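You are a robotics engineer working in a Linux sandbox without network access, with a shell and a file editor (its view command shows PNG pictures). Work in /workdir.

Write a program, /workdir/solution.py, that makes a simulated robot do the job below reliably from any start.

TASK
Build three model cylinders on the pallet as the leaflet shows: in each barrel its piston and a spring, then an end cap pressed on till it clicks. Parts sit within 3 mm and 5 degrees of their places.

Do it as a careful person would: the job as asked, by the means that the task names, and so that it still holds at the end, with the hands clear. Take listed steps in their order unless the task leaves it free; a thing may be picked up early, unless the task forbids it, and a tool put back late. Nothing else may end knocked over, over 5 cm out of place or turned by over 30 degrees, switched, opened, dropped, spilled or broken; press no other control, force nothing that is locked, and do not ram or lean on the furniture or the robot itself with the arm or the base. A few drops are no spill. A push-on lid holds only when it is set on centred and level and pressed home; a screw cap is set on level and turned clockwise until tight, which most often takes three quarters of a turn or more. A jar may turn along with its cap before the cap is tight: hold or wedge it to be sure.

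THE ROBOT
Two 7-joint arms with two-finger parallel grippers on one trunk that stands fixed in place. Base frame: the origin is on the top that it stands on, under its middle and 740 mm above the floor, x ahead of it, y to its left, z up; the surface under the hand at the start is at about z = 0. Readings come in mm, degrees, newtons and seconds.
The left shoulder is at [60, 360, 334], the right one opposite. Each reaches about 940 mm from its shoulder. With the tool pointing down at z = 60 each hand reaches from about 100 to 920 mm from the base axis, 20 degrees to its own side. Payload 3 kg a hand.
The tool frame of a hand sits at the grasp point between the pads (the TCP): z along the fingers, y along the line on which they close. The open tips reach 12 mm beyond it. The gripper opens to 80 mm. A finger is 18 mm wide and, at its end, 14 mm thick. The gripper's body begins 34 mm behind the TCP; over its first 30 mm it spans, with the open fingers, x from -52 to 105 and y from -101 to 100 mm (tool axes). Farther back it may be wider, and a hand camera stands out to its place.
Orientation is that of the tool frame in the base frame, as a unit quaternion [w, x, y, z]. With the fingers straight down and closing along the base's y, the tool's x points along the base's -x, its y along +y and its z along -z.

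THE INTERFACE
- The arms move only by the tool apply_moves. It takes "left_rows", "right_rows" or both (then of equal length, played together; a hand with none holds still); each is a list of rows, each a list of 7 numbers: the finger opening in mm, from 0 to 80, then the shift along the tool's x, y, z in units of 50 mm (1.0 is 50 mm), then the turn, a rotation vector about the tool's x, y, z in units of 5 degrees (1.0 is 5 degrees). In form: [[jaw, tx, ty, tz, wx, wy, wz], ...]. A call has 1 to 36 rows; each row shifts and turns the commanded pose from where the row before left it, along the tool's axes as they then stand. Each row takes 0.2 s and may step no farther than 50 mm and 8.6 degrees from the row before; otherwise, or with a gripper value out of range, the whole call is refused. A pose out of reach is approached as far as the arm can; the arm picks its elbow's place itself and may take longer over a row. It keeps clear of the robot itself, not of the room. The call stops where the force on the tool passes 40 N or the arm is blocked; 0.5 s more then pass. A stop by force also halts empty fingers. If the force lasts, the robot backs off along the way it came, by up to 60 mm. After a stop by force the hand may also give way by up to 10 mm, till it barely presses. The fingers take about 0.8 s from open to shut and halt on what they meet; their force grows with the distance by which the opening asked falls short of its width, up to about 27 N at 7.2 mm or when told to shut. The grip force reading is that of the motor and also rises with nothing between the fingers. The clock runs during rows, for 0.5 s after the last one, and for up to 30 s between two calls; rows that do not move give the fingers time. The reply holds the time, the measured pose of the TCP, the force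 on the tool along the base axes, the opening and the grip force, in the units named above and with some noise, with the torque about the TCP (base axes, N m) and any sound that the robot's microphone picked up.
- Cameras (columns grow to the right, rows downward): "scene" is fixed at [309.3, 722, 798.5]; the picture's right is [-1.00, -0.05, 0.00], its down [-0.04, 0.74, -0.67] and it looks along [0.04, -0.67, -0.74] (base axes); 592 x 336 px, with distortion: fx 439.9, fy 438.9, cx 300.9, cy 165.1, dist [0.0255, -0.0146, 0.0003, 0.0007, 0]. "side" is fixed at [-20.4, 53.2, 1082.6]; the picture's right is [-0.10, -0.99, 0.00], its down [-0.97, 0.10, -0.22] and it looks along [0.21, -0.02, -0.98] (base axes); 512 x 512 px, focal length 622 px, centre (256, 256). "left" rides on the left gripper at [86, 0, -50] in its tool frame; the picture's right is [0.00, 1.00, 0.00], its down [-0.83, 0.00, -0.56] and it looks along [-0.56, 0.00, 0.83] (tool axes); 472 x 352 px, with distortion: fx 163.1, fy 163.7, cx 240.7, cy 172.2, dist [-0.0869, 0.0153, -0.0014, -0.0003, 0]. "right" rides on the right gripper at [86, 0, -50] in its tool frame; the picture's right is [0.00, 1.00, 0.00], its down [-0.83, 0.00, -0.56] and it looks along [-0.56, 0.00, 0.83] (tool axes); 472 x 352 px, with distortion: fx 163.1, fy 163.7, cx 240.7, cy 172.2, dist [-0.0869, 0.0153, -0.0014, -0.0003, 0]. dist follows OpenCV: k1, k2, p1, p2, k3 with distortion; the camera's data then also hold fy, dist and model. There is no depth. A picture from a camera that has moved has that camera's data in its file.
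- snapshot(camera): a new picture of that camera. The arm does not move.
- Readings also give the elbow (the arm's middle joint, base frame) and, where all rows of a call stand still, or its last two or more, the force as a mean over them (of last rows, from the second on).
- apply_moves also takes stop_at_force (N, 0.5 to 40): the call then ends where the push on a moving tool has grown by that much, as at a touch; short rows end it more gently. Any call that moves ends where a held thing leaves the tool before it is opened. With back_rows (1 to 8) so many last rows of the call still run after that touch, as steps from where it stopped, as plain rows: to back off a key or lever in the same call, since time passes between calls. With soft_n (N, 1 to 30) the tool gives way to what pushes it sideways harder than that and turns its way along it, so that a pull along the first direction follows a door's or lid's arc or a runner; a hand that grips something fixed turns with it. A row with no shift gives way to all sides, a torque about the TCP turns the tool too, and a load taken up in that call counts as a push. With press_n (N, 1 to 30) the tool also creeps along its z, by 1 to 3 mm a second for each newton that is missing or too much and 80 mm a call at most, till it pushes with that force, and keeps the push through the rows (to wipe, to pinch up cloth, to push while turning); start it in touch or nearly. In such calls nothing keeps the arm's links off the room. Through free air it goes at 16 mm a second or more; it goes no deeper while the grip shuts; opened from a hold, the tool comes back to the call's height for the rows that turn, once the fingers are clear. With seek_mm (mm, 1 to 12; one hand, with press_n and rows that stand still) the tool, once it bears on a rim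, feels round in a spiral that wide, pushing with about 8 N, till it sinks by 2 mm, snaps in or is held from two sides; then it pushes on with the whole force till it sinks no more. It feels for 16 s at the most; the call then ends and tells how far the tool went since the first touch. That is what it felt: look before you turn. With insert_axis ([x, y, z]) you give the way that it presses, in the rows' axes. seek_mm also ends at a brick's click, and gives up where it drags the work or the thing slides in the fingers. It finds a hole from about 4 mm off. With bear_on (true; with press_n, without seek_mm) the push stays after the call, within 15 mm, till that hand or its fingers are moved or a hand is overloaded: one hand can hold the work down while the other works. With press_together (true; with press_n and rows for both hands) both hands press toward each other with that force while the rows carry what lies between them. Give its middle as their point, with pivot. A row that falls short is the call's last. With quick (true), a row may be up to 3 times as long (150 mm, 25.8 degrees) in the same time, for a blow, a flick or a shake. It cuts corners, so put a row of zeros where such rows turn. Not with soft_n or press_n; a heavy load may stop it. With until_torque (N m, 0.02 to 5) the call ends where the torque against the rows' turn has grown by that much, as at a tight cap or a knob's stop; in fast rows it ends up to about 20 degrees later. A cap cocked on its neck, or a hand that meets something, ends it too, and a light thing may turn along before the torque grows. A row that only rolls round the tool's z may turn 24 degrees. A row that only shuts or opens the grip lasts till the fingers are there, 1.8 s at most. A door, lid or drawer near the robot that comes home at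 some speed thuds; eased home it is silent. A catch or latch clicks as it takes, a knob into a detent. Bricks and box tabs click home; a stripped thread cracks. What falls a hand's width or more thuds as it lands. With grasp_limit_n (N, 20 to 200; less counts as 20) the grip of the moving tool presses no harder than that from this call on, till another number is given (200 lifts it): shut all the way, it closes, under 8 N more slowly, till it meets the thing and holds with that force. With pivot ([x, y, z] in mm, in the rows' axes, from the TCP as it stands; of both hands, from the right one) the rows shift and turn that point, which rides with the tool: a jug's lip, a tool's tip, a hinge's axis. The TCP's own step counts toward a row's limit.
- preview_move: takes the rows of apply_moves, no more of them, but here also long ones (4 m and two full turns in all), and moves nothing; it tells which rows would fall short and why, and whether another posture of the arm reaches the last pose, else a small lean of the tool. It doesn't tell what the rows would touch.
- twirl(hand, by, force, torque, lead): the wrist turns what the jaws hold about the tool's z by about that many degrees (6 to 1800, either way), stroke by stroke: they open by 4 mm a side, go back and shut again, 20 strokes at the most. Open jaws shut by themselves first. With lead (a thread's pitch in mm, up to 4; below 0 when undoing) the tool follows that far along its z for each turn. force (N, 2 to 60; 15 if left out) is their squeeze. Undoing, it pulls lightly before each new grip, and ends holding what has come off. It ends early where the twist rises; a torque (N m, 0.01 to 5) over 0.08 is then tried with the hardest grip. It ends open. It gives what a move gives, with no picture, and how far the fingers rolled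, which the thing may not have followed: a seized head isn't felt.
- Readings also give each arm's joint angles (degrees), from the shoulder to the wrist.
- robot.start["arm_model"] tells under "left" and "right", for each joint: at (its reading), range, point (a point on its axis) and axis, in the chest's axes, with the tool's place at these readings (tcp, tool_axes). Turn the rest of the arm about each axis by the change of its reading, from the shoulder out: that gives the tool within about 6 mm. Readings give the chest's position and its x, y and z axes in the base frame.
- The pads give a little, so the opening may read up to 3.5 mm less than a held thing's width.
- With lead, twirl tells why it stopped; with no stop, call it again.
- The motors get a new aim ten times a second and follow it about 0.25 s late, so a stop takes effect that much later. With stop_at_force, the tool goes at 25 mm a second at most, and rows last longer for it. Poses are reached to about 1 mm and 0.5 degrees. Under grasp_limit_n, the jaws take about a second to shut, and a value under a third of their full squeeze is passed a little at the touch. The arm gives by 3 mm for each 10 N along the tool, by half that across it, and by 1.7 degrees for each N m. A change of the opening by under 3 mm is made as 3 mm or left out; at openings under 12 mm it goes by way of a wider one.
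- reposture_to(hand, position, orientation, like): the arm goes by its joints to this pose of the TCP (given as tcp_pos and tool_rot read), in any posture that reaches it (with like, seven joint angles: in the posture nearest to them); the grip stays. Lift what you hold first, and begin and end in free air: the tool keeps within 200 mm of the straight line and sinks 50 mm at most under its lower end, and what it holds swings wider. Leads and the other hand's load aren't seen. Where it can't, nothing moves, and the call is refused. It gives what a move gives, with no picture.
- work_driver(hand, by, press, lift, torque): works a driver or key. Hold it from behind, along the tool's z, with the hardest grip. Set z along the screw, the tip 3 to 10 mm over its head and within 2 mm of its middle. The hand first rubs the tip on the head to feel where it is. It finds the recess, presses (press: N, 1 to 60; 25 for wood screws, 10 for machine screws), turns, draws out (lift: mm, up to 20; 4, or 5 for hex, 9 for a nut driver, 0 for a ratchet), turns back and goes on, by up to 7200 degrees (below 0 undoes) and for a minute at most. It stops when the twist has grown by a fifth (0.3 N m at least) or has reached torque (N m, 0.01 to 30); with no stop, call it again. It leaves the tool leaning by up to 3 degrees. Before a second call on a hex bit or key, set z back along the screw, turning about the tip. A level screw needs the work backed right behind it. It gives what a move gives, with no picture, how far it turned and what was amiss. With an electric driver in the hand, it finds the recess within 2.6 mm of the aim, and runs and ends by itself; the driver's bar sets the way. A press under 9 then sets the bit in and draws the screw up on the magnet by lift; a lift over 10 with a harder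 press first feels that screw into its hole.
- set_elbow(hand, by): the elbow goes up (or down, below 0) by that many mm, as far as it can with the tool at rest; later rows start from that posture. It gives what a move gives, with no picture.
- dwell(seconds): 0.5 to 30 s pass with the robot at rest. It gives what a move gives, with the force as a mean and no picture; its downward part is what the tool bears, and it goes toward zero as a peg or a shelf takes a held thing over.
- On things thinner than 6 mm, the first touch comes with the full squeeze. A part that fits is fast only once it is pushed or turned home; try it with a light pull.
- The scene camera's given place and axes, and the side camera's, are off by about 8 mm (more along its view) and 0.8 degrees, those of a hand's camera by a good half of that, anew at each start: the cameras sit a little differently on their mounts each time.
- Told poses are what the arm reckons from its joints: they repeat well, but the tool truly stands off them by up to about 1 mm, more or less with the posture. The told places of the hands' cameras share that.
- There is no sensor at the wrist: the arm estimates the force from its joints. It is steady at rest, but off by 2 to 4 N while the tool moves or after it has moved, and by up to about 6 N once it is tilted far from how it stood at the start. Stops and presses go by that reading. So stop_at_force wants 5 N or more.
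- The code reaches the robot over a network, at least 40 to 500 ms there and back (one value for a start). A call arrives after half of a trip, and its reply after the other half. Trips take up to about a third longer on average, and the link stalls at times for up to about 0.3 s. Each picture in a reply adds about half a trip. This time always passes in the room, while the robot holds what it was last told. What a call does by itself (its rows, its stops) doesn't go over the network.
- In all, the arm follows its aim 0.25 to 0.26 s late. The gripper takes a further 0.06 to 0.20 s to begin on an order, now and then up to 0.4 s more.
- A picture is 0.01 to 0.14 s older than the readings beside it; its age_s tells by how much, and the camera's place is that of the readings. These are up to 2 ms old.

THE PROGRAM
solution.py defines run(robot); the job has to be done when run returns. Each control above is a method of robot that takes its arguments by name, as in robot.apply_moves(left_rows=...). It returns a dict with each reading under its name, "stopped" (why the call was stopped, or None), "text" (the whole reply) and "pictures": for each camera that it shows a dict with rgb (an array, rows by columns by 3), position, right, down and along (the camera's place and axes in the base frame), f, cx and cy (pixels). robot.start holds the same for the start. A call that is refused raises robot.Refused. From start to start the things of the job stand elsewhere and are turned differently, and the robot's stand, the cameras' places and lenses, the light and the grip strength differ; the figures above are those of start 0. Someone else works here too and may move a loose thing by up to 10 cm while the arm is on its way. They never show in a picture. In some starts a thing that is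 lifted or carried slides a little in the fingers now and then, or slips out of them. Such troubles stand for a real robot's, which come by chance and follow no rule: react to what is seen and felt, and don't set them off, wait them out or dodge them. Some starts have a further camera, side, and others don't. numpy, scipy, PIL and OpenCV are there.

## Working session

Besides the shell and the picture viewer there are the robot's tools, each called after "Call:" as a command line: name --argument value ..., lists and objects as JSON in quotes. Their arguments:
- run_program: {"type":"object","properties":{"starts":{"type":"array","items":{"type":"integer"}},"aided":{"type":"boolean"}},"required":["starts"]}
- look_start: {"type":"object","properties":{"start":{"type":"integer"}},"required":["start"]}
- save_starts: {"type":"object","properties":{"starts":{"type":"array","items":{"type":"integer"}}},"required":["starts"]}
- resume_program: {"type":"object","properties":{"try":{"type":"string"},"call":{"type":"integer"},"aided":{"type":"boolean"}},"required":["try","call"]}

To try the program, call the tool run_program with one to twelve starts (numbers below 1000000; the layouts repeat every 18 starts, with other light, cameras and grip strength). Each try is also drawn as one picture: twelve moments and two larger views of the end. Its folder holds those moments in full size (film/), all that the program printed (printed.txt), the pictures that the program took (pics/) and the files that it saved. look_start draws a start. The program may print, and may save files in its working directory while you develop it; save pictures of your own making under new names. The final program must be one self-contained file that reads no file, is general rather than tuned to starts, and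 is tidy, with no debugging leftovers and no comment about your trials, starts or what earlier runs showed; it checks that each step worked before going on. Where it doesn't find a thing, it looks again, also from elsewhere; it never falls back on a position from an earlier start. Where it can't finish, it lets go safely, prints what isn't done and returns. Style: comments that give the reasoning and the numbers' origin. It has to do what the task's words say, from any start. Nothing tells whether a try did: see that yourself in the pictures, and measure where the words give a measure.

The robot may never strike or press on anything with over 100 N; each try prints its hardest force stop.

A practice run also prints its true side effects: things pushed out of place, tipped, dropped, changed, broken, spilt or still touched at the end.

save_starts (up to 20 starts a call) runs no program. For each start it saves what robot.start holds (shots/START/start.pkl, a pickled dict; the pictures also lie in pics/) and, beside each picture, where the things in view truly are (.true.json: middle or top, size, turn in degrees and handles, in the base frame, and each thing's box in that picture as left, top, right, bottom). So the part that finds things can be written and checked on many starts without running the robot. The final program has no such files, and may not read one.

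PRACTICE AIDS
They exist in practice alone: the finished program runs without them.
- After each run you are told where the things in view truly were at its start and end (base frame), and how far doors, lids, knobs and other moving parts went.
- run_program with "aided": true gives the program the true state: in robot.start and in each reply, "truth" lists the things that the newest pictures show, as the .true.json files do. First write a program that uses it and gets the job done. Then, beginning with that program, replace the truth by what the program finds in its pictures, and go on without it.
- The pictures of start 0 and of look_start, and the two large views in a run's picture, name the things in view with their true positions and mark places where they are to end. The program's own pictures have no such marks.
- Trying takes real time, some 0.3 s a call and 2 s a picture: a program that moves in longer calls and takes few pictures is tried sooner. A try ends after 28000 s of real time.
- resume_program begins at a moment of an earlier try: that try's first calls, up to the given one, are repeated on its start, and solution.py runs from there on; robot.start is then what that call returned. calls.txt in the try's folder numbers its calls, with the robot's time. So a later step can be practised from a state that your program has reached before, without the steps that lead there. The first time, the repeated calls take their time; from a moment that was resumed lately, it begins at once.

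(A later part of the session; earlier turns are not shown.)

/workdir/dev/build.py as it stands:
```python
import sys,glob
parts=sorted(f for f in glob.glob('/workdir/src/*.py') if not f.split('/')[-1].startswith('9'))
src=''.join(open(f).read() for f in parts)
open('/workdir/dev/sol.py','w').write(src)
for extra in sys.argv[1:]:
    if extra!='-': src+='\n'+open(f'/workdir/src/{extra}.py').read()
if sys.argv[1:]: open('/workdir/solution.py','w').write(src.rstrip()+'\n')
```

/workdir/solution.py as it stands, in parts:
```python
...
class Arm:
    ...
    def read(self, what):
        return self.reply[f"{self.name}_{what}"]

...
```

```bash
cd /workdir && cat src/45_pilot.py src/90_log.py; cat dev/E dev/L dev/ed.py
```

```text
class Pilot:
    """Brings the hands from place to place. Only one arm is out at a time."""

    def __init__(self, arms, room):
        self.arms, self.room = arms, room

    @staticmethod
    def ready_pose(arm):
        """High over the arm's own side, well above the leaflet."""
        return Pose(flat(arm.shoulder) + [380, 0, 370], 0.0, 0.0)

    def way(self, arm, goal, *onward):
        """A free path to the goal and on that the robot's own check passes, or None."""
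        paths = ([*path, *onward] for path in islice(self.room.routes(arm, goal), 5))
        return next(filter(arm.allows, paths), None)

    def travel(self, arm, goal, *onward):
        """Go to the goal and on through further poses; False if there is no way."""
        arm.raise_elbow()
        path = self.way(arm, goal, *onward)
        if path:
            arm.follow(path)
        return bool(path)

    def reach(self, arm, goal, *onward):
        if not self.travel(arm, goal, *onward):
            raise Hindered

    def overhead(self, arm, point, pose, heights):
        """Bring the camera straight above the point, else the hand near `pose`.

        From above, a wrong idea of heights doesn't shift what is measured.
        At a negative pitch the camera would not see straight down.
        """
        for height in heights:
            above = aimed(flat(point), pose.yaw, max(pose.pitch, 0)).at_height(height)
            if self.room.strain(arm, above) < 1 and self.travel(arm, above):
                return
        self.reach(arm, pose.backed(70))

    def withdraw(self, arm):
        """Bring the hand to its ready pose, from wherever it is.

        Close to the robot's own feet the way up may be barred till the hand
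        has moved a little aside.
        """
        ready = self.ready_pose(arm)
        for aside in ((0, 0, 0), (0, 0, 60), (60, 0, 20), (0, 60, 20), (0, -60, 20)):
            nudge = [arm.pose, arm.pose.shifted(aside)]
            with suppress(Hindered):
                if any(aside) and self.room.is_free(arm, nudge) and arm.allows(nudge):
                    arm.follow(nudge)
                if self.travel(arm, ready):
                    break
        if arm.elbow_is_out or np.linalg.norm(arm.pos - ready.pos) > 10:
            arm.reposture(ready)

    def recover(self):
        """After a mishap, draw the hand back the way it came and start afresh."""
        for arm in self.arms:
            if not arm.parked:
                with suppress(Hindered):
                    arm.follow([self.room.risen(arm.pose, 150)], step=20)
                self.withdraw(arm)

    def park(self, arm):
        """Stand the arm up over its own foot, out of the other's way."""
        if not arm.parked:
            self.withdraw(arm)
            high = flat(arm.shoulder) + [230, 50 * arm.side, 720]
            arm.follow([Pose(high, 12.0 * arm.side, -30.0)], step=48)
            arm.parked = True

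    def use(self, arm):
        for other in self.arms:
            if other is not arm:
                self.park(other)
        if arm.parked:
            arm.follow([self.ready_pose(arm)], step=48)

    def in_turn(self):
        """Bring out each arm in turn, beginning with the one that is out."""
        for arm in sorted(self.arms, key=lambda arm: arm.parked):
            self.use(arm)
            yield arm

    def pictures(self, arm, poses):
        return [arm.look() for pose in poses if self.travel(arm, pose)]


# --------------------------------------------------------------------------
# Choosing how to take and to put
# --------------------------------------------------------------------------

Grasp = namedtuple("Grasp", "arm part pose")
# A family of grasps: its pitches, the best first; for a lying part the hand's
# turns from across it; and whether only the fingers' very ends take hold.
Style = namedtuple("Style", "pitches turns shallow", defaults=((), False))

# Fingers straight down are best. Near an arm's foot or the leaflet only a
# pitched hand fits. Beyond -29 and 53 degrees the camera or the plug would
# meet the table, unless the part is a tall one.
STRAIGHT = Style((0,))
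LEANING = Style((8, -8, 15, -15))
ANY_PITCH = (0, 8, -8, 15, -15, 22, -22, 29, -29, 36, 42, 48, 53, 59, 65, 71, -36, -42)
STANDING_STYLES = (Style(ANY_PITCH[:5]), Style(ANY_PITCH[5:9]), Style(ANY_PITCH[9:11]),
                   Style(ANY_PITCH[11:13]), Style(ANY_PITCH[13:]), Style(ANY_PITCH, shallow=True))
# A fallen part is taken at one end of that range and stood up at the other,
# for which the fingers have to close across it. Failing that, it is taken by
# its ends or even askew, and laid down in a better place.
UPRIGHTING = Style((53, 48, -29), (0, -8, 8))
FALLEN_STYLES = (UPRIGHTING, Style((42, -22), (0, -8, 8)), Style(ANY_PITCH, range(0, 360, 90)),
                 Style(ANY_PITCH, range(0, 360, 10), shallow=True))


def opening(part, pose):
    """The jaws' width on the way to a part: 7 mm to spare on each side."""
    closing = pose.rot[:, 1]
    if abs(part.axis @ closing) < 0.2:
        return part.shape.width + 14
    return 2 * np.abs((part.hull() - pose.pos) @ closing).max() + 14


def letting_go(shape):
    return shape.width + 10


def grasp_pose(part, yaw, pitch, shallow):
    """The pose for taking the part."""
    if part.lying:
        # Past the middle, the fingers clear a piston's disc. Their tips must
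        # get under the line along which a round part is widest.
        point = part.foot + part.axis * part.height * 0.55
        tips = point[2] - (2.5 if shallow else tip_depth(pitch))
    else:
        point = part.middle
        tips = part.highest - 7 if shallow else part.lowest + part.shape.grip - 12
    # The pallet's height is known less well than the table's.
    height = max(tips, part.lowest + (2.5 if part.lowest < 5 else 5.5)) + tip_depth(pitch)
    # A pitched finger's lowest corner lies ahead of the TCP, so the TCP keeps
    # back to bring that corner to the point.
    back = 11 * np.sin(np.radians(pitch)) ** 2 * np.sign(pitch)
    return Pose(flat(point) + turn_by(UP * yaw) @ [back, 0, height], yaw, pitch)


def grasp_poses(arm, part, pitch, style):
    """At turn 0 the hand points at a lying part's foot, so that tilting back raises its top."""
    turns = range(0, 360, 10)
    if part.lying:
        turns = bearing(part.axis) + 180 * (pitch < 0) + np.array(style.turns)
    return [grasp_pose(part, yaw, pitch, style.shallow)
            for turn in turns for yaw in arm.windings(turn, part.foot)]


class Planner:
    """Finds poses that the hand fits into and the arm takes with ease."""

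    def __init__(self, arms, room):
        self.arms, self.room = arms, room
        self.failed = []        # (arm, pose)

    def failures(self, arm, pose):
        return sum(other is arm and np.linalg.norm(pose.pos - bad.pos) < 25
                   and abs(pose.yaw - bad.yaw) < 25 and abs(pose.pitch - bad.pitch) < 10
                   for other, bad in self.failed)

    def options(self, arm, poses, jaw, obstacles, held=None, least=CLEAR):
        """(cost, pose) for the best few of the poses, cheapest first."""
        rated = []
        for pose in poses:
            room = min(clearance(pose.backed(by), jaw, obstacles, held) for by in (0, 25, 70))
            failures = self.failures(arm, pose)
            if room >= least and failures < 3:
                twist = abs(pose.yaw - arm.azimuth(pose.pos) * 0.7)
                rated.append(((ROOMY - room) / 8 + twist / 150 + failures, pose))
        strained = ((cost, max(self.room.strain(arm, pose.backed(by)) for by in (0, 70)), pose)
                    for cost, pose in sorted(rated, key=first))
        easy = ((cost + strain, pose) for cost, strain, pose in strained if strain < 1)
        return sorted(islice(easy, 6), key=first)

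    def grasps(self, parts, arms, style, least=CLEAR, to_come=()):
        """The ways to take one of the parts, best first."""
        found = []
        for part, arm, pitch in product(parts, arms, style.pitches):
            if arm.radius(part.foot) < 900:
                poses = grasp_poses(arm, part, pitch, style)
                jaw = max((opening(part, pose) for pose in poses), default=0)
                # A part that lies on the pallet is in the way, so it goes first.
                effort = (arm.radius(part.foot) / 600 + 0.3 * arm.parked
                          + style.pitches.index(pitch) / 8 - 2 * (part.lowest > 5))
                obstacles = np.vstack([self.room.obstacles(but=[part]), *to_come])
                found += [(cost + effort, Grasp(arm, part, pose))
                          for cost, pose in self.options(arm, poses, jaw, obstacles, least=least)]
        return [grasp for _, grasp in sorted(found, key=first)]

    def hemmed_in(self):
        """The parts that no hand would get at with ease, once the cylinders stand."""
        room = self.room
        # 2 mm more than the usual balls, since a part may be seen a little elsewhere then.
        cylinders = [balls(site.seated(room.pallet, kind).hull(), 3.5)
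                     for site in room.sites for kind in site.kinds]
        return [part for part in room.loose
                if np.linalg.norm(part.foot - room.pallet.origin) < 230
                and not any(self.grasps([part], self.arms, style, to_come=cylinders)
                            for style in STANDING_STYLES[:-1])]

    def grasp_groups(self, site):
        """Groups of grasps for what the site wants; the later ones need more steps.

        Before anything is built, the parts that would be hemmed in are moved.
        """
        hemmed_in = [] if self.room.built() else self.hemmed_in()
        for style in STANDING_STYLES:
            yield self.grasps(hemmed_in, self.arms, style)
        parts = [part for part in self.room.loose if part.kind == site.wanted]
        standing = [part for part in parts if part.standing]
        fallen = [part for part in parts if not part.standing]
        builders = self.builders(site)
        for least in (CLEAR, TIGHT):
            for style in FALLEN_STYLES:
                yield self.grasps(fallen, self.arms, style, least)
            for style in (STRAIGHT, LEANING):
                yield self.grasps(standing, builders, style, least)
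            for style in STANDING_STYLES:
                yield self.grasps(standing, self.arms, style, least)

    def insertions(self, arm, site, pitch):
        """The hand's poses at the end of putting in what the site wants, best first."""
        part = site.seated(arm.pallet)
        # A spring is let go above its seat, when the tips are at the barrel's rim.
        tips = max(part.foot[2] + part.shape.grip - 12, RIM + 1 if site.parts else 0)
        pos = flat(part.foot) + UP * (tips + tip_depth(pitch))
        poses = [Pose(pos, yaw, pitch) for turn in range(0, 360, 15)
                 for yaw in arm.windings(turn + arm.pallet.yaw, pos)]
        obstacles = self.room.obstacles(but=site.parts)
        return [pose for _, pose in self.options(arm, poses, letting_go(part.shape), obstacles)]

    def builders(self, site):
        return [arm for arm in self.arms if self.insertions(arm, site, 0.0)]

    @staticmethod
    def resting_pitches(arm):
        """Pitches for setting the held part down, best first.

        Let go within 25 degrees of upright, any part settles on its foot. If
        the hand can't tilt that far, it had better lie squarely than topple.
        """
        def cost(pitch):
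            part = arm.held.moved(Pose(None, 0, pitch).rot, 0)
            tilt = abs(wrapped(pitch - arm.upright_pitch))
            fall = max(0, hand_depth(pitch) + 2.5 + part.lowest)
            return min(tilt, 25 + abs(tilt - 90), 40 + abs(tilt - 180)) + 3 * fall

        if arm.holds_askew:
            return [arm.pose.pitch]
        return sorted([np.clip(arm.upright_pitch, -42, 60), *range(-42, 61, 6)], key=cost)

    def free_spots(self, arm, takers):
        """Open places on the table that one of the takers reaches well, nearest first.

        They keep away from the arms' feet, and from where the part came from.
        """
        obstacles = self.room.obstacles()
        spots = lattice((140, -500, 0), (400, 0, 0), (0, 1000, 0), spacing=35)
        spots = [spot for spot in spots
                 if min(other.radius(spot) for other in self.arms) > 300
                 and any(370 < taker.radius(spot) < 780 for taker in takers)
                 and np.linalg.norm(spot - flat(arm.pos)) > 80
                 and (np.linalg.norm(obstacles[:, :2] - spot[:2], axis=1)
                      - obstacles[:, 3]).min() > 55]
        return sorted(spots, key=lambda spot: np.linalg.norm(spot - flat(arm.pos)))

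    def set_downs(self, arm, site):
        """(pose, Part as it will rest) for places from where the part can go on."""
        held, obstacles = arm.held, self.room.obstacles()
        builders = self.builders(site) or self.arms
        for pitch in self.resting_pitches(arm)[:4]:
            upright = (Pose(None, 0, pitch).rot @ held.axis)[2] > 0.7
            takers, style = (builders, STRAIGHT) if upright else (self.arms, UPRIGHTING)
            for spot in self.free_spots(arm, takers)[:30]:
                poses = []
                for turn in range(0, 360, 20):
                    part = held.moved(Pose(None, turn, pitch).rot, 0)
                    pos = spot - flat(part.middle) + UP * max(-part.lowest, hand_depth(pitch) + 2.5)
                    poses += [Pose(pos, yaw, pitch) for yaw in arm.windings(turn, spot)]
                for _, pose in self.options(arm, poses, letting_go(held.shape), obstacles, held)[:2]:
                    axis = max(resting_axes(held.shape), key=lambda axis: axis @ pose.rot @ held.axis)
                    resting = Part(held.kind, spot, axis).resting_at(spot)
                    if self.grasps([resting], takers, style):
                        yield pose, resting
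# ---- practice only: logging
import pickle, sys, time, traceback
np.set_printoptions(suppress=True, precision=1, linewidth=200)
LOG = []; _F = []; NCALL = [0]; TRUTH = [None]
NAMES = {'red cylinder barrel': 'red barrel', 'black cylinder barrel': 'black barrel', 'silver cylinder barrel': 'silver barrel', 'brass rod piston': 'brass piston', 'nylon rod piston': 'nylon piston', 'return spring': 'spring', 'cylinder end cap': 'cap'}
def note(*a):
    if not _F: _F.append(open('log.txt', 'w'))
    print(f'[{NCALL[0]}]', *[round(float(x), 2) if isinstance(x, float) else x for x in a], file=_F[0], flush=True)
def nearest(part, truth):
    T = [t for t in truth or [] if NAMES.get(t['name']) == part.kind]
    if not T: return 'no truth'
    t = min(T, key=lambda t: np.linalg.norm(part.middle - t['centre']))
    return f"err {part.middle - t['centre']} tilt {t['tilt']}"
class Spy:
    def __init__(s, robot): s._r = robot; s.start = robot.start; s.Refused = robot.Refused; s.truth = robot.start.get('truth')
    def __getattr__(s, name):
        f = getattr(s._r, name)
        def call(**kw):
            try: r = f(**kw)
            except s.Refused as e: note('EVENT refused', name, e); raise
            NCALL[0] += 1
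            if NCALL[0] > 1400: raise RuntimeError('call cap')
            if name == 'snapshot': s.truth = TRUTH[0] = r.get('truth')
            if name == 'preview_move':
                if 'fall short' in r['text']: note('  preview', r['text'][:150])
            elif name != 'snapshot':
                h = kw.get('hand') or ('left' if 'left_rows' in kw else 'right')
                heard = [l for l in r['text'].split('\n') if l.startswith('heard')]
                note('  ', name[:5], h[0], len(kw.get(h + '_rows', [])), r[h + '_tcp_pos'], 'F', r[h + '_force'], 'w', r[h + '_grip_width'], 'q', [int(q) for q in r[h + '_joint angles']], 't', r['time'], (r['stopped'] or '')[:110], heard or '')
                if heard and 'snap' not in heard[0] or r['stopped'] and 'as much as was asked' not in r['stopped']: note('EVENT', (r['stopped'] or '')[:90], heard)
                if name == 'reposture_to': note('EVENT reposture')
            return r
        return call
_vinit = View.__init__
def vinit(v, picture, arm):
    _vinit(v, picture, arm); v.truth = arm.robot.truth
    f = sys._getframe(2); tag = f.f_code.co_name
    if tag in ('pictures', '<listcomp>'): tag = f.f_back.f_code.co_name
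    pic = dict(picture); pic['rgb'] = cv2.imencode('.png', np.ascontiguousarray(pic['rgb'][..., ::-1]))[1]
    held = arm.held and (arm.held.kind, arm.held.foot, arm.held.axis)
    part = f.f_locals.get('part'); site = f.f_locals.get('site')
    LOG.append(dict(tag=tag, call=NCALL[0], arm=arm.name, pic=pic, pos=arm.pos, rot=arm.rot, width=arm.read('grip_width'), truth=v.truth, held=held, fix=arm.lens_fix.copy(),
                    part=part and (part.kind, part.foot.copy(), part.axis.copy()), site=site and (site.offset, [(p.kind, p.foot.copy()) for p in site.parts])))
    v.index = len(LOG) - 1
    note('   look', v.index, tag)
View.__init__ = vinit
def wrap(owner, name, before=None, after=None):
    f = owner[name] if isinstance(owner, dict) else getattr(owner, name)
    static = not isinstance(owner, dict) and isinstance(owner.__dict__[name], staticmethod)
    def g(*a):
        if before: before(*a)
        r = f(*a)
        if after: after(r, *a)
        return r
    if isinstance(owner, dict): owner[name] = g
    else: setattr(owner, name, staticmethod(g) if static else g)
G = globals()
def searched(r, j):
    truth = [t for e in LOG[-40:] for t in e['truth'] or []]
    errs = [(round(float(min([np.linalg.norm(p.middle - t['centre']) for t in truth if NAMES.get(t['name']) == p.kind], default=99)), 1), p.kind) for p in j.room.loose]
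    note('STEP found', len(j.room.loose), 'view', len(LOG), 'worst', sorted(errs)[-1:], 'missing', dict(j.unfound), 'strays', [(p.kind, p.middle, p.axis) for p in j.room.loose if not p.standing or p.lowest > 5])
wrap(Job, 'search', before=lambda j: note('STEP search from view', len(LOG)), after=searched)
wrap(G, 'recognise', after=lambda r, v, g, room, c: note('STEP examine', g.kind, g.middle, g.axis, 'views', v and v[0].index, len(v), '->', *((r.middle, r.axis, float(close_merit(v, r)), nearest(r, [t for w in v for t in w.truth or []])) if r else ('refuted', nearest(g, [t for w in v for t in w.truth or []])))))
wrap(G, 'fit_camera', after=lambda r, v, p: note('STEP camera', len(v), r[0], r[1].origin, 'share', float(r[2])))
wrap(G, 'find_leaflet', after=lambda r, v: note('STEP leaflet', r and (r.origin, round(float(r.yaw), 1))))
wrap(G, 'sight_part', after=lambda r, v, p: note(*(('  sight', p.kind, r.foot, 'moved', r.foot - p.foot, nearest(r, v[-1].truth)) if r else ('EVENT unseen', p.kind, p.middle, nearest(p, v[-1].truth)))))
def held_after(r, v, h):
    note('EVENT slid' if abs(r.foot[2] - h.foot[2]) > 1 or r.axis @ h.axis < 0.999 else '  held', h.kind, r.foot - h.foot, r.axis, nearest(r.moved(v.tool_rot, v.tool_pos), v.truth))
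wrap(G, 'sight_held', after=held_after)
wrap(G, 'shows_seated', after=lambda r, v, p: note('STEP seated' if r else 'EVENT not seated', p.kind, float(seated_score(v, p)), nearest(p, v.truth)))
wrap(Job, 'pick', before=lambda j, a, p, pose: note('STEP pick', p.kind, p.middle, p.axis if not p.standing else '', a.name, int(pose.yaw), pose.pitch))
wrap(Job, 'put_down', before=lambda j, a, s: note('STEP put_down', a.held.kind, float(a.upright_pitch)))
wrap(Job, 'release', before=lambda j, a, s: note('STEP release pitch', float(a.pose.pitch), a.pos) if a.pos[2] < 60 else 0)
wrap(Job, 'lower', after=lambda r, a, s, e: note('  lowered' if r else 'EVENT missed', s.kind, a.carried().foot))
wrap(Job, 'press_cap', after=lambda r, j, s: note('STEP clicked' if s.clicked else 'EVENT no click'))
wrap(Job, 'seek_dropped', before=lambda j, s: note('EVENT lost', s.wanted))
def recover_note(p):
    if sys.exc_info()[0] not in (None, Lost): note('EVENT hindered', [f'{f.name}:{f.lineno}' for f in traceback.extract_tb(sys.exc_info()[2]) if f.name != 'g'])
    else: note('EVENT recover')
wrap(Pilot, 'recover', before=recover_note)
_run = run
def run(robot):
    t = time.time()
    try: _run(Spy(robot))
    except Exception:
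        note('EVENT crash', traceback.format_exc()); print(traceback.format_exc()[-150:])
    finally:
        pickle.dump(LOG, open('log.pkl', 'wb')); note('STEP real', time.time() - t, 'cpu', time.process_time())
#!/bin/bash
# E run-glob [pattern] [width]
for r in /workdir/runs/$1; do echo "== $(basename $r)"; grep -E "${2:-EVENT}" $r/log.txt | grep -v " look [0-9]" | sed 's/STEP //; s/np.float64//g; s/array//g; s/  */ /g; s/\[ /[/g' | cut -c1-${3:-170}; done
#!/bin/bash
# L rundir from to [width]
awk -F'[][]' -v a=$2 -v b=$3 '$2>=a && $2<=b' /workdir/runs/$1/log.txt | grep -v " look " | sed 's/stopped in row/STOP/; s/ (left hand)//; s/ (right hand)//; s/the force on the tool changed by as much as was asked.*/touch/; s/ hand would fall short//; s/   apply//; s/, / /g' | cut -c1-${4:-150}
def sub(f,a,b,n=1):
    import glob
    f=glob.glob(f'/workdir/src/{f}*')[0]
    s=open(f).read(); assert s.count(a)>=1,(f,a); open(f,'w').write(s.replace(a,b,n))
```

```bash
cd /workdir && python3 dev/build.py 90_log && python3 -c "import ast;ast.parse(open('solution.py').read())"
```

```text
(no output)
```

Call:
run_program --starts '[37,38,39,40,41,42,53]' --aided true

```text
start 37: the program ran to its end; ended at 1329 s after 851 calls; force stops 0; side effects: none; picture: runs/022_start37/film.png
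truly, at the start (base frame, mm): red cylinder barrel middle [267.0, 322.0, 16.0], turned 79.0 degrees; brass rod piston middle [140.0, 212.0, 22.0], turned 147.0 degrees; return spring middle [373.0, 343.0, 9.0], turned -103.0 degrees; black cylinder barrel middle [90.0, -179.0, 16.0], turned -128.0 degrees; nylon rod piston middle [163.0, -48.0, 22.0], turned -31.0 degrees; return spring middle [276.0, 505.0, 9.0], turned -55.0 degrees; silver cylinder barrel middle [148.0, -111.0, 16.0], turned 3.0 degrees; brass rod piston middle [342.0, -116.0, 22.0], turned 173.0 degrees; return spring middle [172.0, -269.0, 9.0], turned -148.0 degrees; cylinder end cap middle [377.0, 153.0, 6.0], turned 65.0 degrees; cylinder end cap middle [295.0, 438.0, 6.0], turned -4.0 degrees; cylinder end cap middle [104.0, -48.0, 6.0], turned 171.0 degrees; leaflet middle [560.0, 45.0, 133.0], turned -92.0 degrees; build pallet middle [240.0, 80.0, 30.0], turned -90.0 degrees
truly, at the end (base frame, mm): red cylinder barrel middle [212.0, 134.0, 63.0], turned 75.0 degrees; brass rod piston middle [49.0, 236.0, 22.0], turned 138.0 degrees; return spring middle [213.0, 134.0, 68.0], turned -110.0 degrees; black cylinder barrel middle [212.0, 27.0, 63.0], turned -111.0 degrees; nylon rod piston middle [212.0, 26.0, 73.0], turned 94.0 degrees; return spring middle [213.0, 25.0, 68.0], turned -109.0 degrees; silver cylinder barrel middle [269.0, 27.0, 63.0], turned 48.0 degrees; brass rod piston middle [213.0, 134.0, 73.0], turned -174.0 degrees; return spring middle [172.0, -269.0, 9.0], turned -148.0 degrees; cylinder end cap middle [212.0, 134.0, 83.0], turned -71.0 degrees; cylinder end cap middle [212.0, 27.0, 83.0], turned 58.0 degrees; cylinder end cap middle [104.0, -48.0, 6.0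], turned 171.0 degrees
Giving up on the brass piston for the silver barrel: it is not to be found, or lies where no hand fits.
Not done: the cylinder with the silver barrel, from its brass piston on.

start 38: the program ran to its end; ended at 947 s after 751 calls; force stops 0; side effects: none; picture: runs/022_start38/film.png
truly, at the start (base frame, mm): red cylinder barrel middle [423.0, 102.0, 16.0], turned 68.0 degrees; brass rod piston middle [364.0, 264.0, 22.0], turned 39.0 degrees; return spring middle [286.0, 177.0, 9.0], turned 81.0 degrees; black cylinder barrel middle [321.0, -223.0, 16.0], turned -10.0 degrees; nylon rod piston middle [143.0, -246.0, 22.0], turned -101.0 degrees; return spring middle [234.0, 295.0, 9.0], turned -6.0 degrees; silver cylinder barrel middle [254.0, -251.0, 16.0], turned 66.0 degrees; brass rod piston middle [381.0, -122.0, 22.0], turned -153.0 degrees; return spring middle [468.0, -185.0, 9.0], turned -54.0 degrees; cylinder end cap middle [140.0, 196.0, 6.0], turned 149.0 degrees; cylinder end cap middle [174.0, 377.0, 6.0], turned 77.0 degrees; cylinder end cap middle [271.0, -126.0, 6.0], turned -140.0 degrees; leaflet middle [602.0, 86.0, 133.0], turned -102.0 degrees; build pallet middle [290.0, 30.0, 30.0], turned -90.0 degrees
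truly, at the end (base frame, mm): red cylinder barrel middle [262.0, 83.0, 63.0], turned 83.0 degrees; brass rod piston middle [320.0, -24.0, 73.0], turned 30.0 degrees; return spring middle [320.0, -24.0, 68.0], turned -148.0 degrees; black cylinder barrel middle [261.0, -24.0, 63.0], turned 11.0 degrees; return spring middle [260.0, -24.0, 68.0], turned 21.0 degrees; silver cylinder barrel middle [320.0, -24.0, 63.0], turned 71.0 degrees; brass rod piston middle [262.0, 83.0, 73.0], turned -168.0 degrees; return spring middle [261.0, 82.0, 68.0], turned -38.0 degrees; cylinder end cap middle [262.0, 83.0, 83.0], turned 114.0 degrees; cylinder end cap middle [320.0, -23.0, 84.0], turned 68.0 degrees; cylinder end cap middle [261.0, -24.0, 84.0], turned 79.0 degrees

start 39: the program ran to its end; ended at 709 s after 624 calls; force stops 0; side effects: none; picture: runs/022_start39/film.png
truly, at the start (base frame, mm): red cylinder barrel middle [303.0, 184.0, 16.0], turned 4.0 degrees; brass rod piston middle [417.0, -13.0, 22.0], turned -179.0 degrees; return spring middle [303.0, 312.0, 9.0], turned -119.0 degrees; black cylinder barrel middle [395.0, -84.0, 16.0], turned 126.0 degrees; nylon rod piston middle [94.0, 50.0, 22.0], turned 42.0 degrees; return spring middle [295.0, 264.0, 9.0], turned 49.0 degrees; silver cylinder barrel middle [269.0, -202.0, 16.0], turned 134.0 degrees; brass rod piston middle [300.0, -139.0, 22.0], turned -51.0 degrees; return spring middle [500.0, -227.0, 9.0], turned -124.0 degrees; cylinder end cap middle [422.0, 204.0, 6.0], turned -79.0 degrees; cylinder end cap middle [463.0, 352.0, 6.0], turned -74.0 degrees; cylinder end cap middle [362.0, -274.0, 6.0], turned -72.0 degrees; leaflet middle [598.0, 93.0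, 133.0], turned -85.0 degrees; build pallet middle [290.0, 30.0, 30.0], turned -90.0 degrees
truly, at the end (base frame, mm): red cylinder barrel middle [261.0, 82.0, 63.0], turned -11.0 degrees; brass rod piston middle [261.0, 82.0, 73.0], turned 166.0 degrees; return spring middle [318.0, -25.0, 68.0], turned -139.0 degrees; black cylinder barrel middle [262.0, -23.0, 63.0], turned 155.0 degrees; nylon rod piston middle [262.0, -23.0, 73.0], turned 107.0 degrees; return spring middle [262.0, -24.0, 68.0], turned 44.0 degrees; silver cylinder barrel middle [318.0, -24.0, 63.0], turned 150.0 degrees; brass rod piston middle [318.0, -24.0, 73.0], turned -45.0 degrees; return spring middle [262.0, 82.0, 68.0], turned -89.0 degrees; cylinder end cap middle [261.0, 82.0, 83.0], turned -104.0 degrees; cylinder end cap middle [262.0, -23.0, 83.0], turned -95.0 degrees; cylinder end cap middle [318.0, -24.0, 84.0], turned -50.0 degrees

start 40: the program ran to its end; ended at 968 s after 766 calls; force stops 0; side effects: none; picture: runs/022_start40/film.png
truly, at the start (base frame, mm): red cylinder barrel middle [268.0, 186.0, 16.0], turned -2.0 degrees; brass rod piston middle [414.0, 223.0, 22.0], turned -113.0 degrees; return spring middle [210.0, 151.0, 9.0], turned -17.0 degrees; black cylinder barrel middle [365.0, -239.0, 16.0], turned 98.0 degrees; nylon rod piston middle [198.0, -257.0, 22.0], turned -66.0 degrees; return spring middle [208.0, 318.0, 9.0], turned -68.0 degrees; silver cylinder barrel middle [436.0, -274.0, 16.0], turned 70.0 degrees; brass rod piston middle [313.0, -190.0, 22.0], turned 6.0 degrees; return spring middle [369.0, -146.0, 9.0], turned 89.0 degrees; cylinder end cap middle [404.0, 111.0, 6.0], turned 25.0 degrees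; cylinder end cap middle [249.0, 479.0, 6.0], turned -117.0 degrees; cylinder end cap middle [412.0, -34.0, 6.0], turned -112.0 degrees; leaflet middle [573.0, 51.0, 133.0], turned -92.0 degrees; build pallet middle [290.0, 30.0, 30.0], turned -90.0 degrees
truly, at the end (base frame, mm): red cylinder barrel middle [262.0, 83.0, 63.0], turned -27.0 degrees; brass rod piston middle [262.0, 82.0, 73.0], turned -128.0 degrees; return spring middle [262.0, -23.0, 68.0], turned 61.0 degrees; black cylinder barrel middle [262.0, -23.0, 63.0], turned 124.0 degrees; nylon rod piston middle [262.0, -24.0, 73.0], turned -10.0 degrees; return spring middle [318.0, -22.0, 68.0], turned 175.0 degrees; silver cylinder barrel middle [318.0, -22.0, 63.0], turned 90.0 degrees; brass rod piston middle [318.0, -22.0, 73.0], turned 2.0 degrees; return spring middle [262.0, 83.0, 68.0], turned 55.0 degrees; cylinder end cap middle [262.0, 83.0, 84.0], turned 120.0 degrees; cylinder end cap middle [262.0, -24.0, 84.0], turned -166.0 degrees; cylinder end cap middle [318.0, -22.0, 84.0], turned -92.0 degrees

start 41: the program ran to its end; ended at 807 s after 594 calls; force stops 0; side effects: none; picture: runs/022_start41/film.png
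truly, at the start (base frame, mm): red cylinder barrel middle [170.0, 167.0, 16.0], turned 34.0 degrees; brass rod piston middle [77.0, 58.0, 22.0], turned -12.0 degrees; return spring middle [344.0, 178.0, 9.0], turned -25.0 degrees; black cylinder barrel middle [464.0, -262.0, 16.0], turned 6.0 degrees; nylon rod piston middle [393.0, -82.0, 22.0], turned -118.0 degrees; return spring middle [282.0, 252.0, 9.0], turned -138.0 degrees; silver cylinder barrel middle [168.0, -111.0, 16.0], turned 5.0 degrees; brass rod piston middle [209.0, -223.0, 22.0], turned -125.0 degrees; return spring middle [161.0, -203.0, 9.0], turned 69.0 degrees; cylinder end cap middle [201.0, 289.0, 6.0], turned 160.0 degrees; cylinder end cap middle [405.0, 382.0, 6.0], turned 69.0 degrees; cylinder end cap middle [375.0, -178.0, 6.0], turned -120.0 degrees; leaflet middle [550.0, 11.0, 133.0], turned -90.0 degrees
truly, at the end (base frame, mm): red cylinder barrel middle [262.0, 83.0, 63.0], turned 1.0 degrees; brass rod piston middle [321.0, -23.0, 73.0], turned 161.0 degrees; return spring middle [321.0, -22.0, 68.0], turned 11.0 degrees; black cylinder barrel middle [261.0, -22.0, 63.0], turned 24.0 degrees; nylon rod piston middle [261.0, -22.0, 73.0], turned -162.0 degrees; return spring middle [260.0, -23.0, 68.0], turned -141.0 degrees; silver cylinder barrel middle [320.0, -23.0, 63.0], turned 40.0 degrees; brass rod piston middle [262.0, 83.0, 73.0], turned -84.0 degrees; return spring middle [263.0, 83.0, 68.0], turned 121.0 degrees; cylinder end cap middle [320.0, -23.0, 83.0], turned 55.0 degrees; cylinder end cap middle [262.0, 83.0, 83.0], turned 41.0 degrees; cylinder end cap middle [261.0, -22.0, 83.0], turned -120.0 degrees

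start 42: the program ran to its end; ended at 1227 s after 935 calls; force stops 0; side effects: none; picture: runs/022_start42/film.png
truly, at the start (base frame, mm): red cylinder barrel middle [92.0, 159.0, 16.0], turned -40.0 degrees; brass rod piston middle [349.0, 237.0, 22.0], turned 142.0 degrees; return spring middle [361.0, 92.0, 9.0], turned -61.0 degrees; black cylinder barrel middle [129.0, -106.0, 16.0], turned 43.0 degrees; nylon rod piston middle [316.0, -152.0, 22.0], turned 12.0 degrees; return spring middle [289.0, 297.0, 9.0], turned -51.0 degrees; silver cylinder barrel middle [346.0, 1.0, 16.0], turned -149.0 degrees; brass rod piston middle [40.0, -166.0, 22.0], turned -153.0 degrees; return spring middle [235.0, -206.0, 9.0], turned 165.0 degrees; cylinder end cap middle [352.0, 157.0, 6.0], turned 23.0 degrees; cylinder end cap middle [405.0, 322.0, 6.0], turned 25.0 degrees; cylinder end cap middle [355.0, -245.0, 6.0], turned 70.0 degrees; leaflet middle [542.0, 34.0, 133.0], turned -82.0 degrees
truly, at the end (base frame, mm): red cylinder barrel middle [211.0, 35.0, 63.0], turned -107.0 degrees; brass rod piston middle [211.0, 35.0, 73.0], turned 147.0 degrees; return spring middle [211.0, -74.0, 68.0], turned -97.0 degrees; black cylinder barrel middle [210.0, -73.0, 63.0], turned -172.0 degrees; nylon rod piston middle [211.0, -73.0, 73.0], turned -13.0 degrees; return spring middle [270.0, -73.0, 68.0], turned -23.0 degrees; silver cylinder barrel middle [269.0, -74.0, 63.0], turned -113.0 degrees; brass rod piston middle [269.0, -74.0, 73.0], turned -69.0 degrees; return spring middle [210.0, 34.0, 68.0], turned 169.0 degrees; cylinder end cap middle [211.0, 35.0, 83.0], turned 28.0 degrees; cylinder end cap middle [210.0, -73.0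, 84.0], turned 5.0 degrees; cylinder end cap middle [269.0, -74.0, 83.0], turned 79.0 degrees

start 53: the program ran to its end; ended at 136 s after 118 calls; force stops 0; side effects: none; picture: runs/022_start53/film.png
truly, at the start (base frame, mm): red cylinder barrel middle [389.0, 213.0, 16.0], turned -82.0 degrees; brass rod piston middle [442.0, 225.0, 22.0], turned 9.0 degrees; return spring middle [453.0, 291.0, 9.0], turned -174.0 degrees; black cylinder barrel middle [298.0, -91.0, 16.0], turned -174.0 degrees; nylon rod piston middle [405.0, -181.0, 22.0], turned 110.0 degrees; return spring middle [337.0, 382.0, 9.0], turned 57.0 degrees; silver cylinder barrel middle [359.0, -27.0, 16.0], turned 32.0 degrees; brass rod piston middle [306.0, -151.0, 22.0], turned 54.0 degrees; return spring middle [206.0, 90.0, 9.0], turned 36.0 degrees; cylinder end cap middle [468.0, 451.0, 6.0], turned 42.0 degrees; cylinder end cap middle [283.0, 553.0, 6.0], turned -177.0 degrees; cylinder end cap middle [397.0, -117.0, 6.0], turned 44.0 degrees; leaflet middle [589.0, 161.0, 133.0], turned -89.0 degrees
truly, at the end (base frame, mm): red cylinder barrel middle [389.0, 213.0, 16.0], turned -82.0 degrees; brass rod piston middle [442.0, 225.0, 22.0], turned 9.0 degrees; return spring middle [453.0, 291.0, 9.0], turned -174.0 degrees; black cylinder barrel middle [298.0, -91.0, 16.0], turned -174.0 degrees; nylon rod piston middle [405.0, -181.0, 22.0], turned 110.0 degrees; return spring middle [337.0, 382.0, 9.0], turned 57.0 degrees; silver cylinder barrel middle [359.0, -27.0, 16.0], turned 32.0 degrees; brass rod piston middle [306.0, -151.0, 22.0], turned 54.0 degrees; return spring middle [206.0, 90.0, 9.0], turned 36.0 degrees; cylinder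 end cap middle [468.0, 451.0, 6.0], turned 42.0 degrees; cylinder end cap middle [283.0, 553.0, 6.0], turned -177.0 degrees; cylinder end cap middle [397.0, -117.0, 6.0], turned 44.0 degrees
Stopping: the left hand's camera doesn't make out the pallet.
Not done: the cylinder with the red barrel, from its red barrel on.
Not done: the cylinder with the black barrel, from its black barrel on.
Not done: the cylinder with the silver barrel, from its silver barrel on.
```

```bash
cd /workdir; dev/E '022_start53' 'STEP|EVENT' 200; dev/E '022_start37' 'STEP|EVENT' 150 | grep -v "seated"
```

```text
== 022_start53
[27] leaflet (([490., 157., 0.]), 0.0)
[48] camera 7 [-0.4 1.6 1.4 -0.6 0.2 0.2] [289.8 130.1 0. ] share 0.97
[73] camera 7 [-3.3 -0. -6.3 -0.1 -1.3 -0.8] [291. 131.7 0. ] share 0.33
[94] camera 7 [-4.4 3. -4.4 0.2 -1.1 1.6] [291.9 130.1 0. ] share 0.34
[115] camera 7 [-0.6 5.2 -5.7 0.6 -0.7 1.2] [295.4 133.3 0. ] share 0.42
[118] real 192.14 cpu 5.9
== 022_start37
[27] leaflet (([465.5, 45.9, 0. ]), -2.0)
[48] camera 7 [0.9 -2.9 -5.3 -0.2 0.5 0.1] [240.5 79.2 0. ] share 0.85
[73] camera 7 [2.2 -0.9 -1.8 0.2 -0.1 -0.4] [240. 80.2 0. ] share 0.97
[73] leaflet (([462.5, 47.9, 0. ]), -2.0)
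[73] search from view 20
[125] found 12 view 36 worst [(1.8, 'spring')] missing {} strays []
[126] pick red barrel [267. 321.8 16.1] right 50 0
[158] pick black barrel [89.7 -179.8 15.9] left -60 0
[186] pick silver barrel [148.3 -110.8 15.9] left -90 0
[215] pick brass piston [342.4 -116.4 22. ] right 30 0
[247] pick nylon piston [162.8 -48.9 22. ] left -170 0
[279] pick brass piston [139.8 211.8 22. ] right 90 0
[285] EVENT unseen brass piston [140.7 210.1 22. ] err [91.7 -25.9 0. ] tilt 0
[286] search from view 68
[349] examine brass piston [48.4 236.7 22. ] [0. 0. 1.] views 84 3 -> [49. 236.3 22.1] [0. 0. 1.] 1.37 err [0. 0.3 0.1] tilt 0
[349] found 7 view 85 worst [(1.3, 'spring')] missing {} strays []
[366] pick brass piston [49. 236.3 22.1] left -50 53
[374] EVENT hindered ['attempt:2043', 'advance:2035', 'fetch:1814', 'pick:1852']
[379] EVENT reposture
[380] pick brass piston [49.3 236.4 22.1] left -50 53
[387] EVENT hindered ['attempt:2043', 'advance:2035', 'fetch:1814', 'pick:1852']
[391] pick brass piston [49.4 236.3 22. ] left -50 53
[398] EVENT hindered ['attempt:2043', 'advance:2035', 'fetch:1814', 'pick:1852']
[423] EVENT recover
[426] EVENT recover
[429] search from view 91
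[481] found 7 view 107 worst [(1.3, 'spring')] missing {} strays []
[485] EVENT recover
[488] EVENT recover
[491] search from view 107
[543] found 7 view 123 worst [(1.4, 'spring')] missing {} strays []
[543] EVENT recover
[546] search from view 123
[598] found 7 view 139 worst [(1.5, 'spring')] missing {} strays []
[599] pick spring [372.9 343.6 8.6] right 50 0
[642] pick spring [275.9 505.3 8.5] left 20 15
[656] EVENT slid spring [-1. -0.5 3.9] [0.3 0. -1. ] err [1.4 -1.8 -2.7] tilt 0
[674] pick cap [376.8 153.3 6.1] right 50 0
[687] EVENT stopped in row 6 (right hand): the held thing left the tool; the commanded pose is now the ['heard: thud']
[687] EVENT lost cap
[687] EVENT recover
[690] search from view 154
[763] examine cap [344. 171.8 6. ] [0. 0. 1.] views 170 7 -> [343.9 171.7 6. ] [0. 0. 1.] 1.82 err [-0.1 -0.3 -0. ] tilt 0
[763] found 5 view 177 worst [(1.7, 'spring')] missing {} strays []
[768] pick cap [343.9 171.7 6. ] right 180 0
[800] clicked
[806] pick cap [295.3 438.2 6.1] right 60 -15
[846] clicked
[850] EVENT reposture
[851] real 1847.06 cpu 258.79
```

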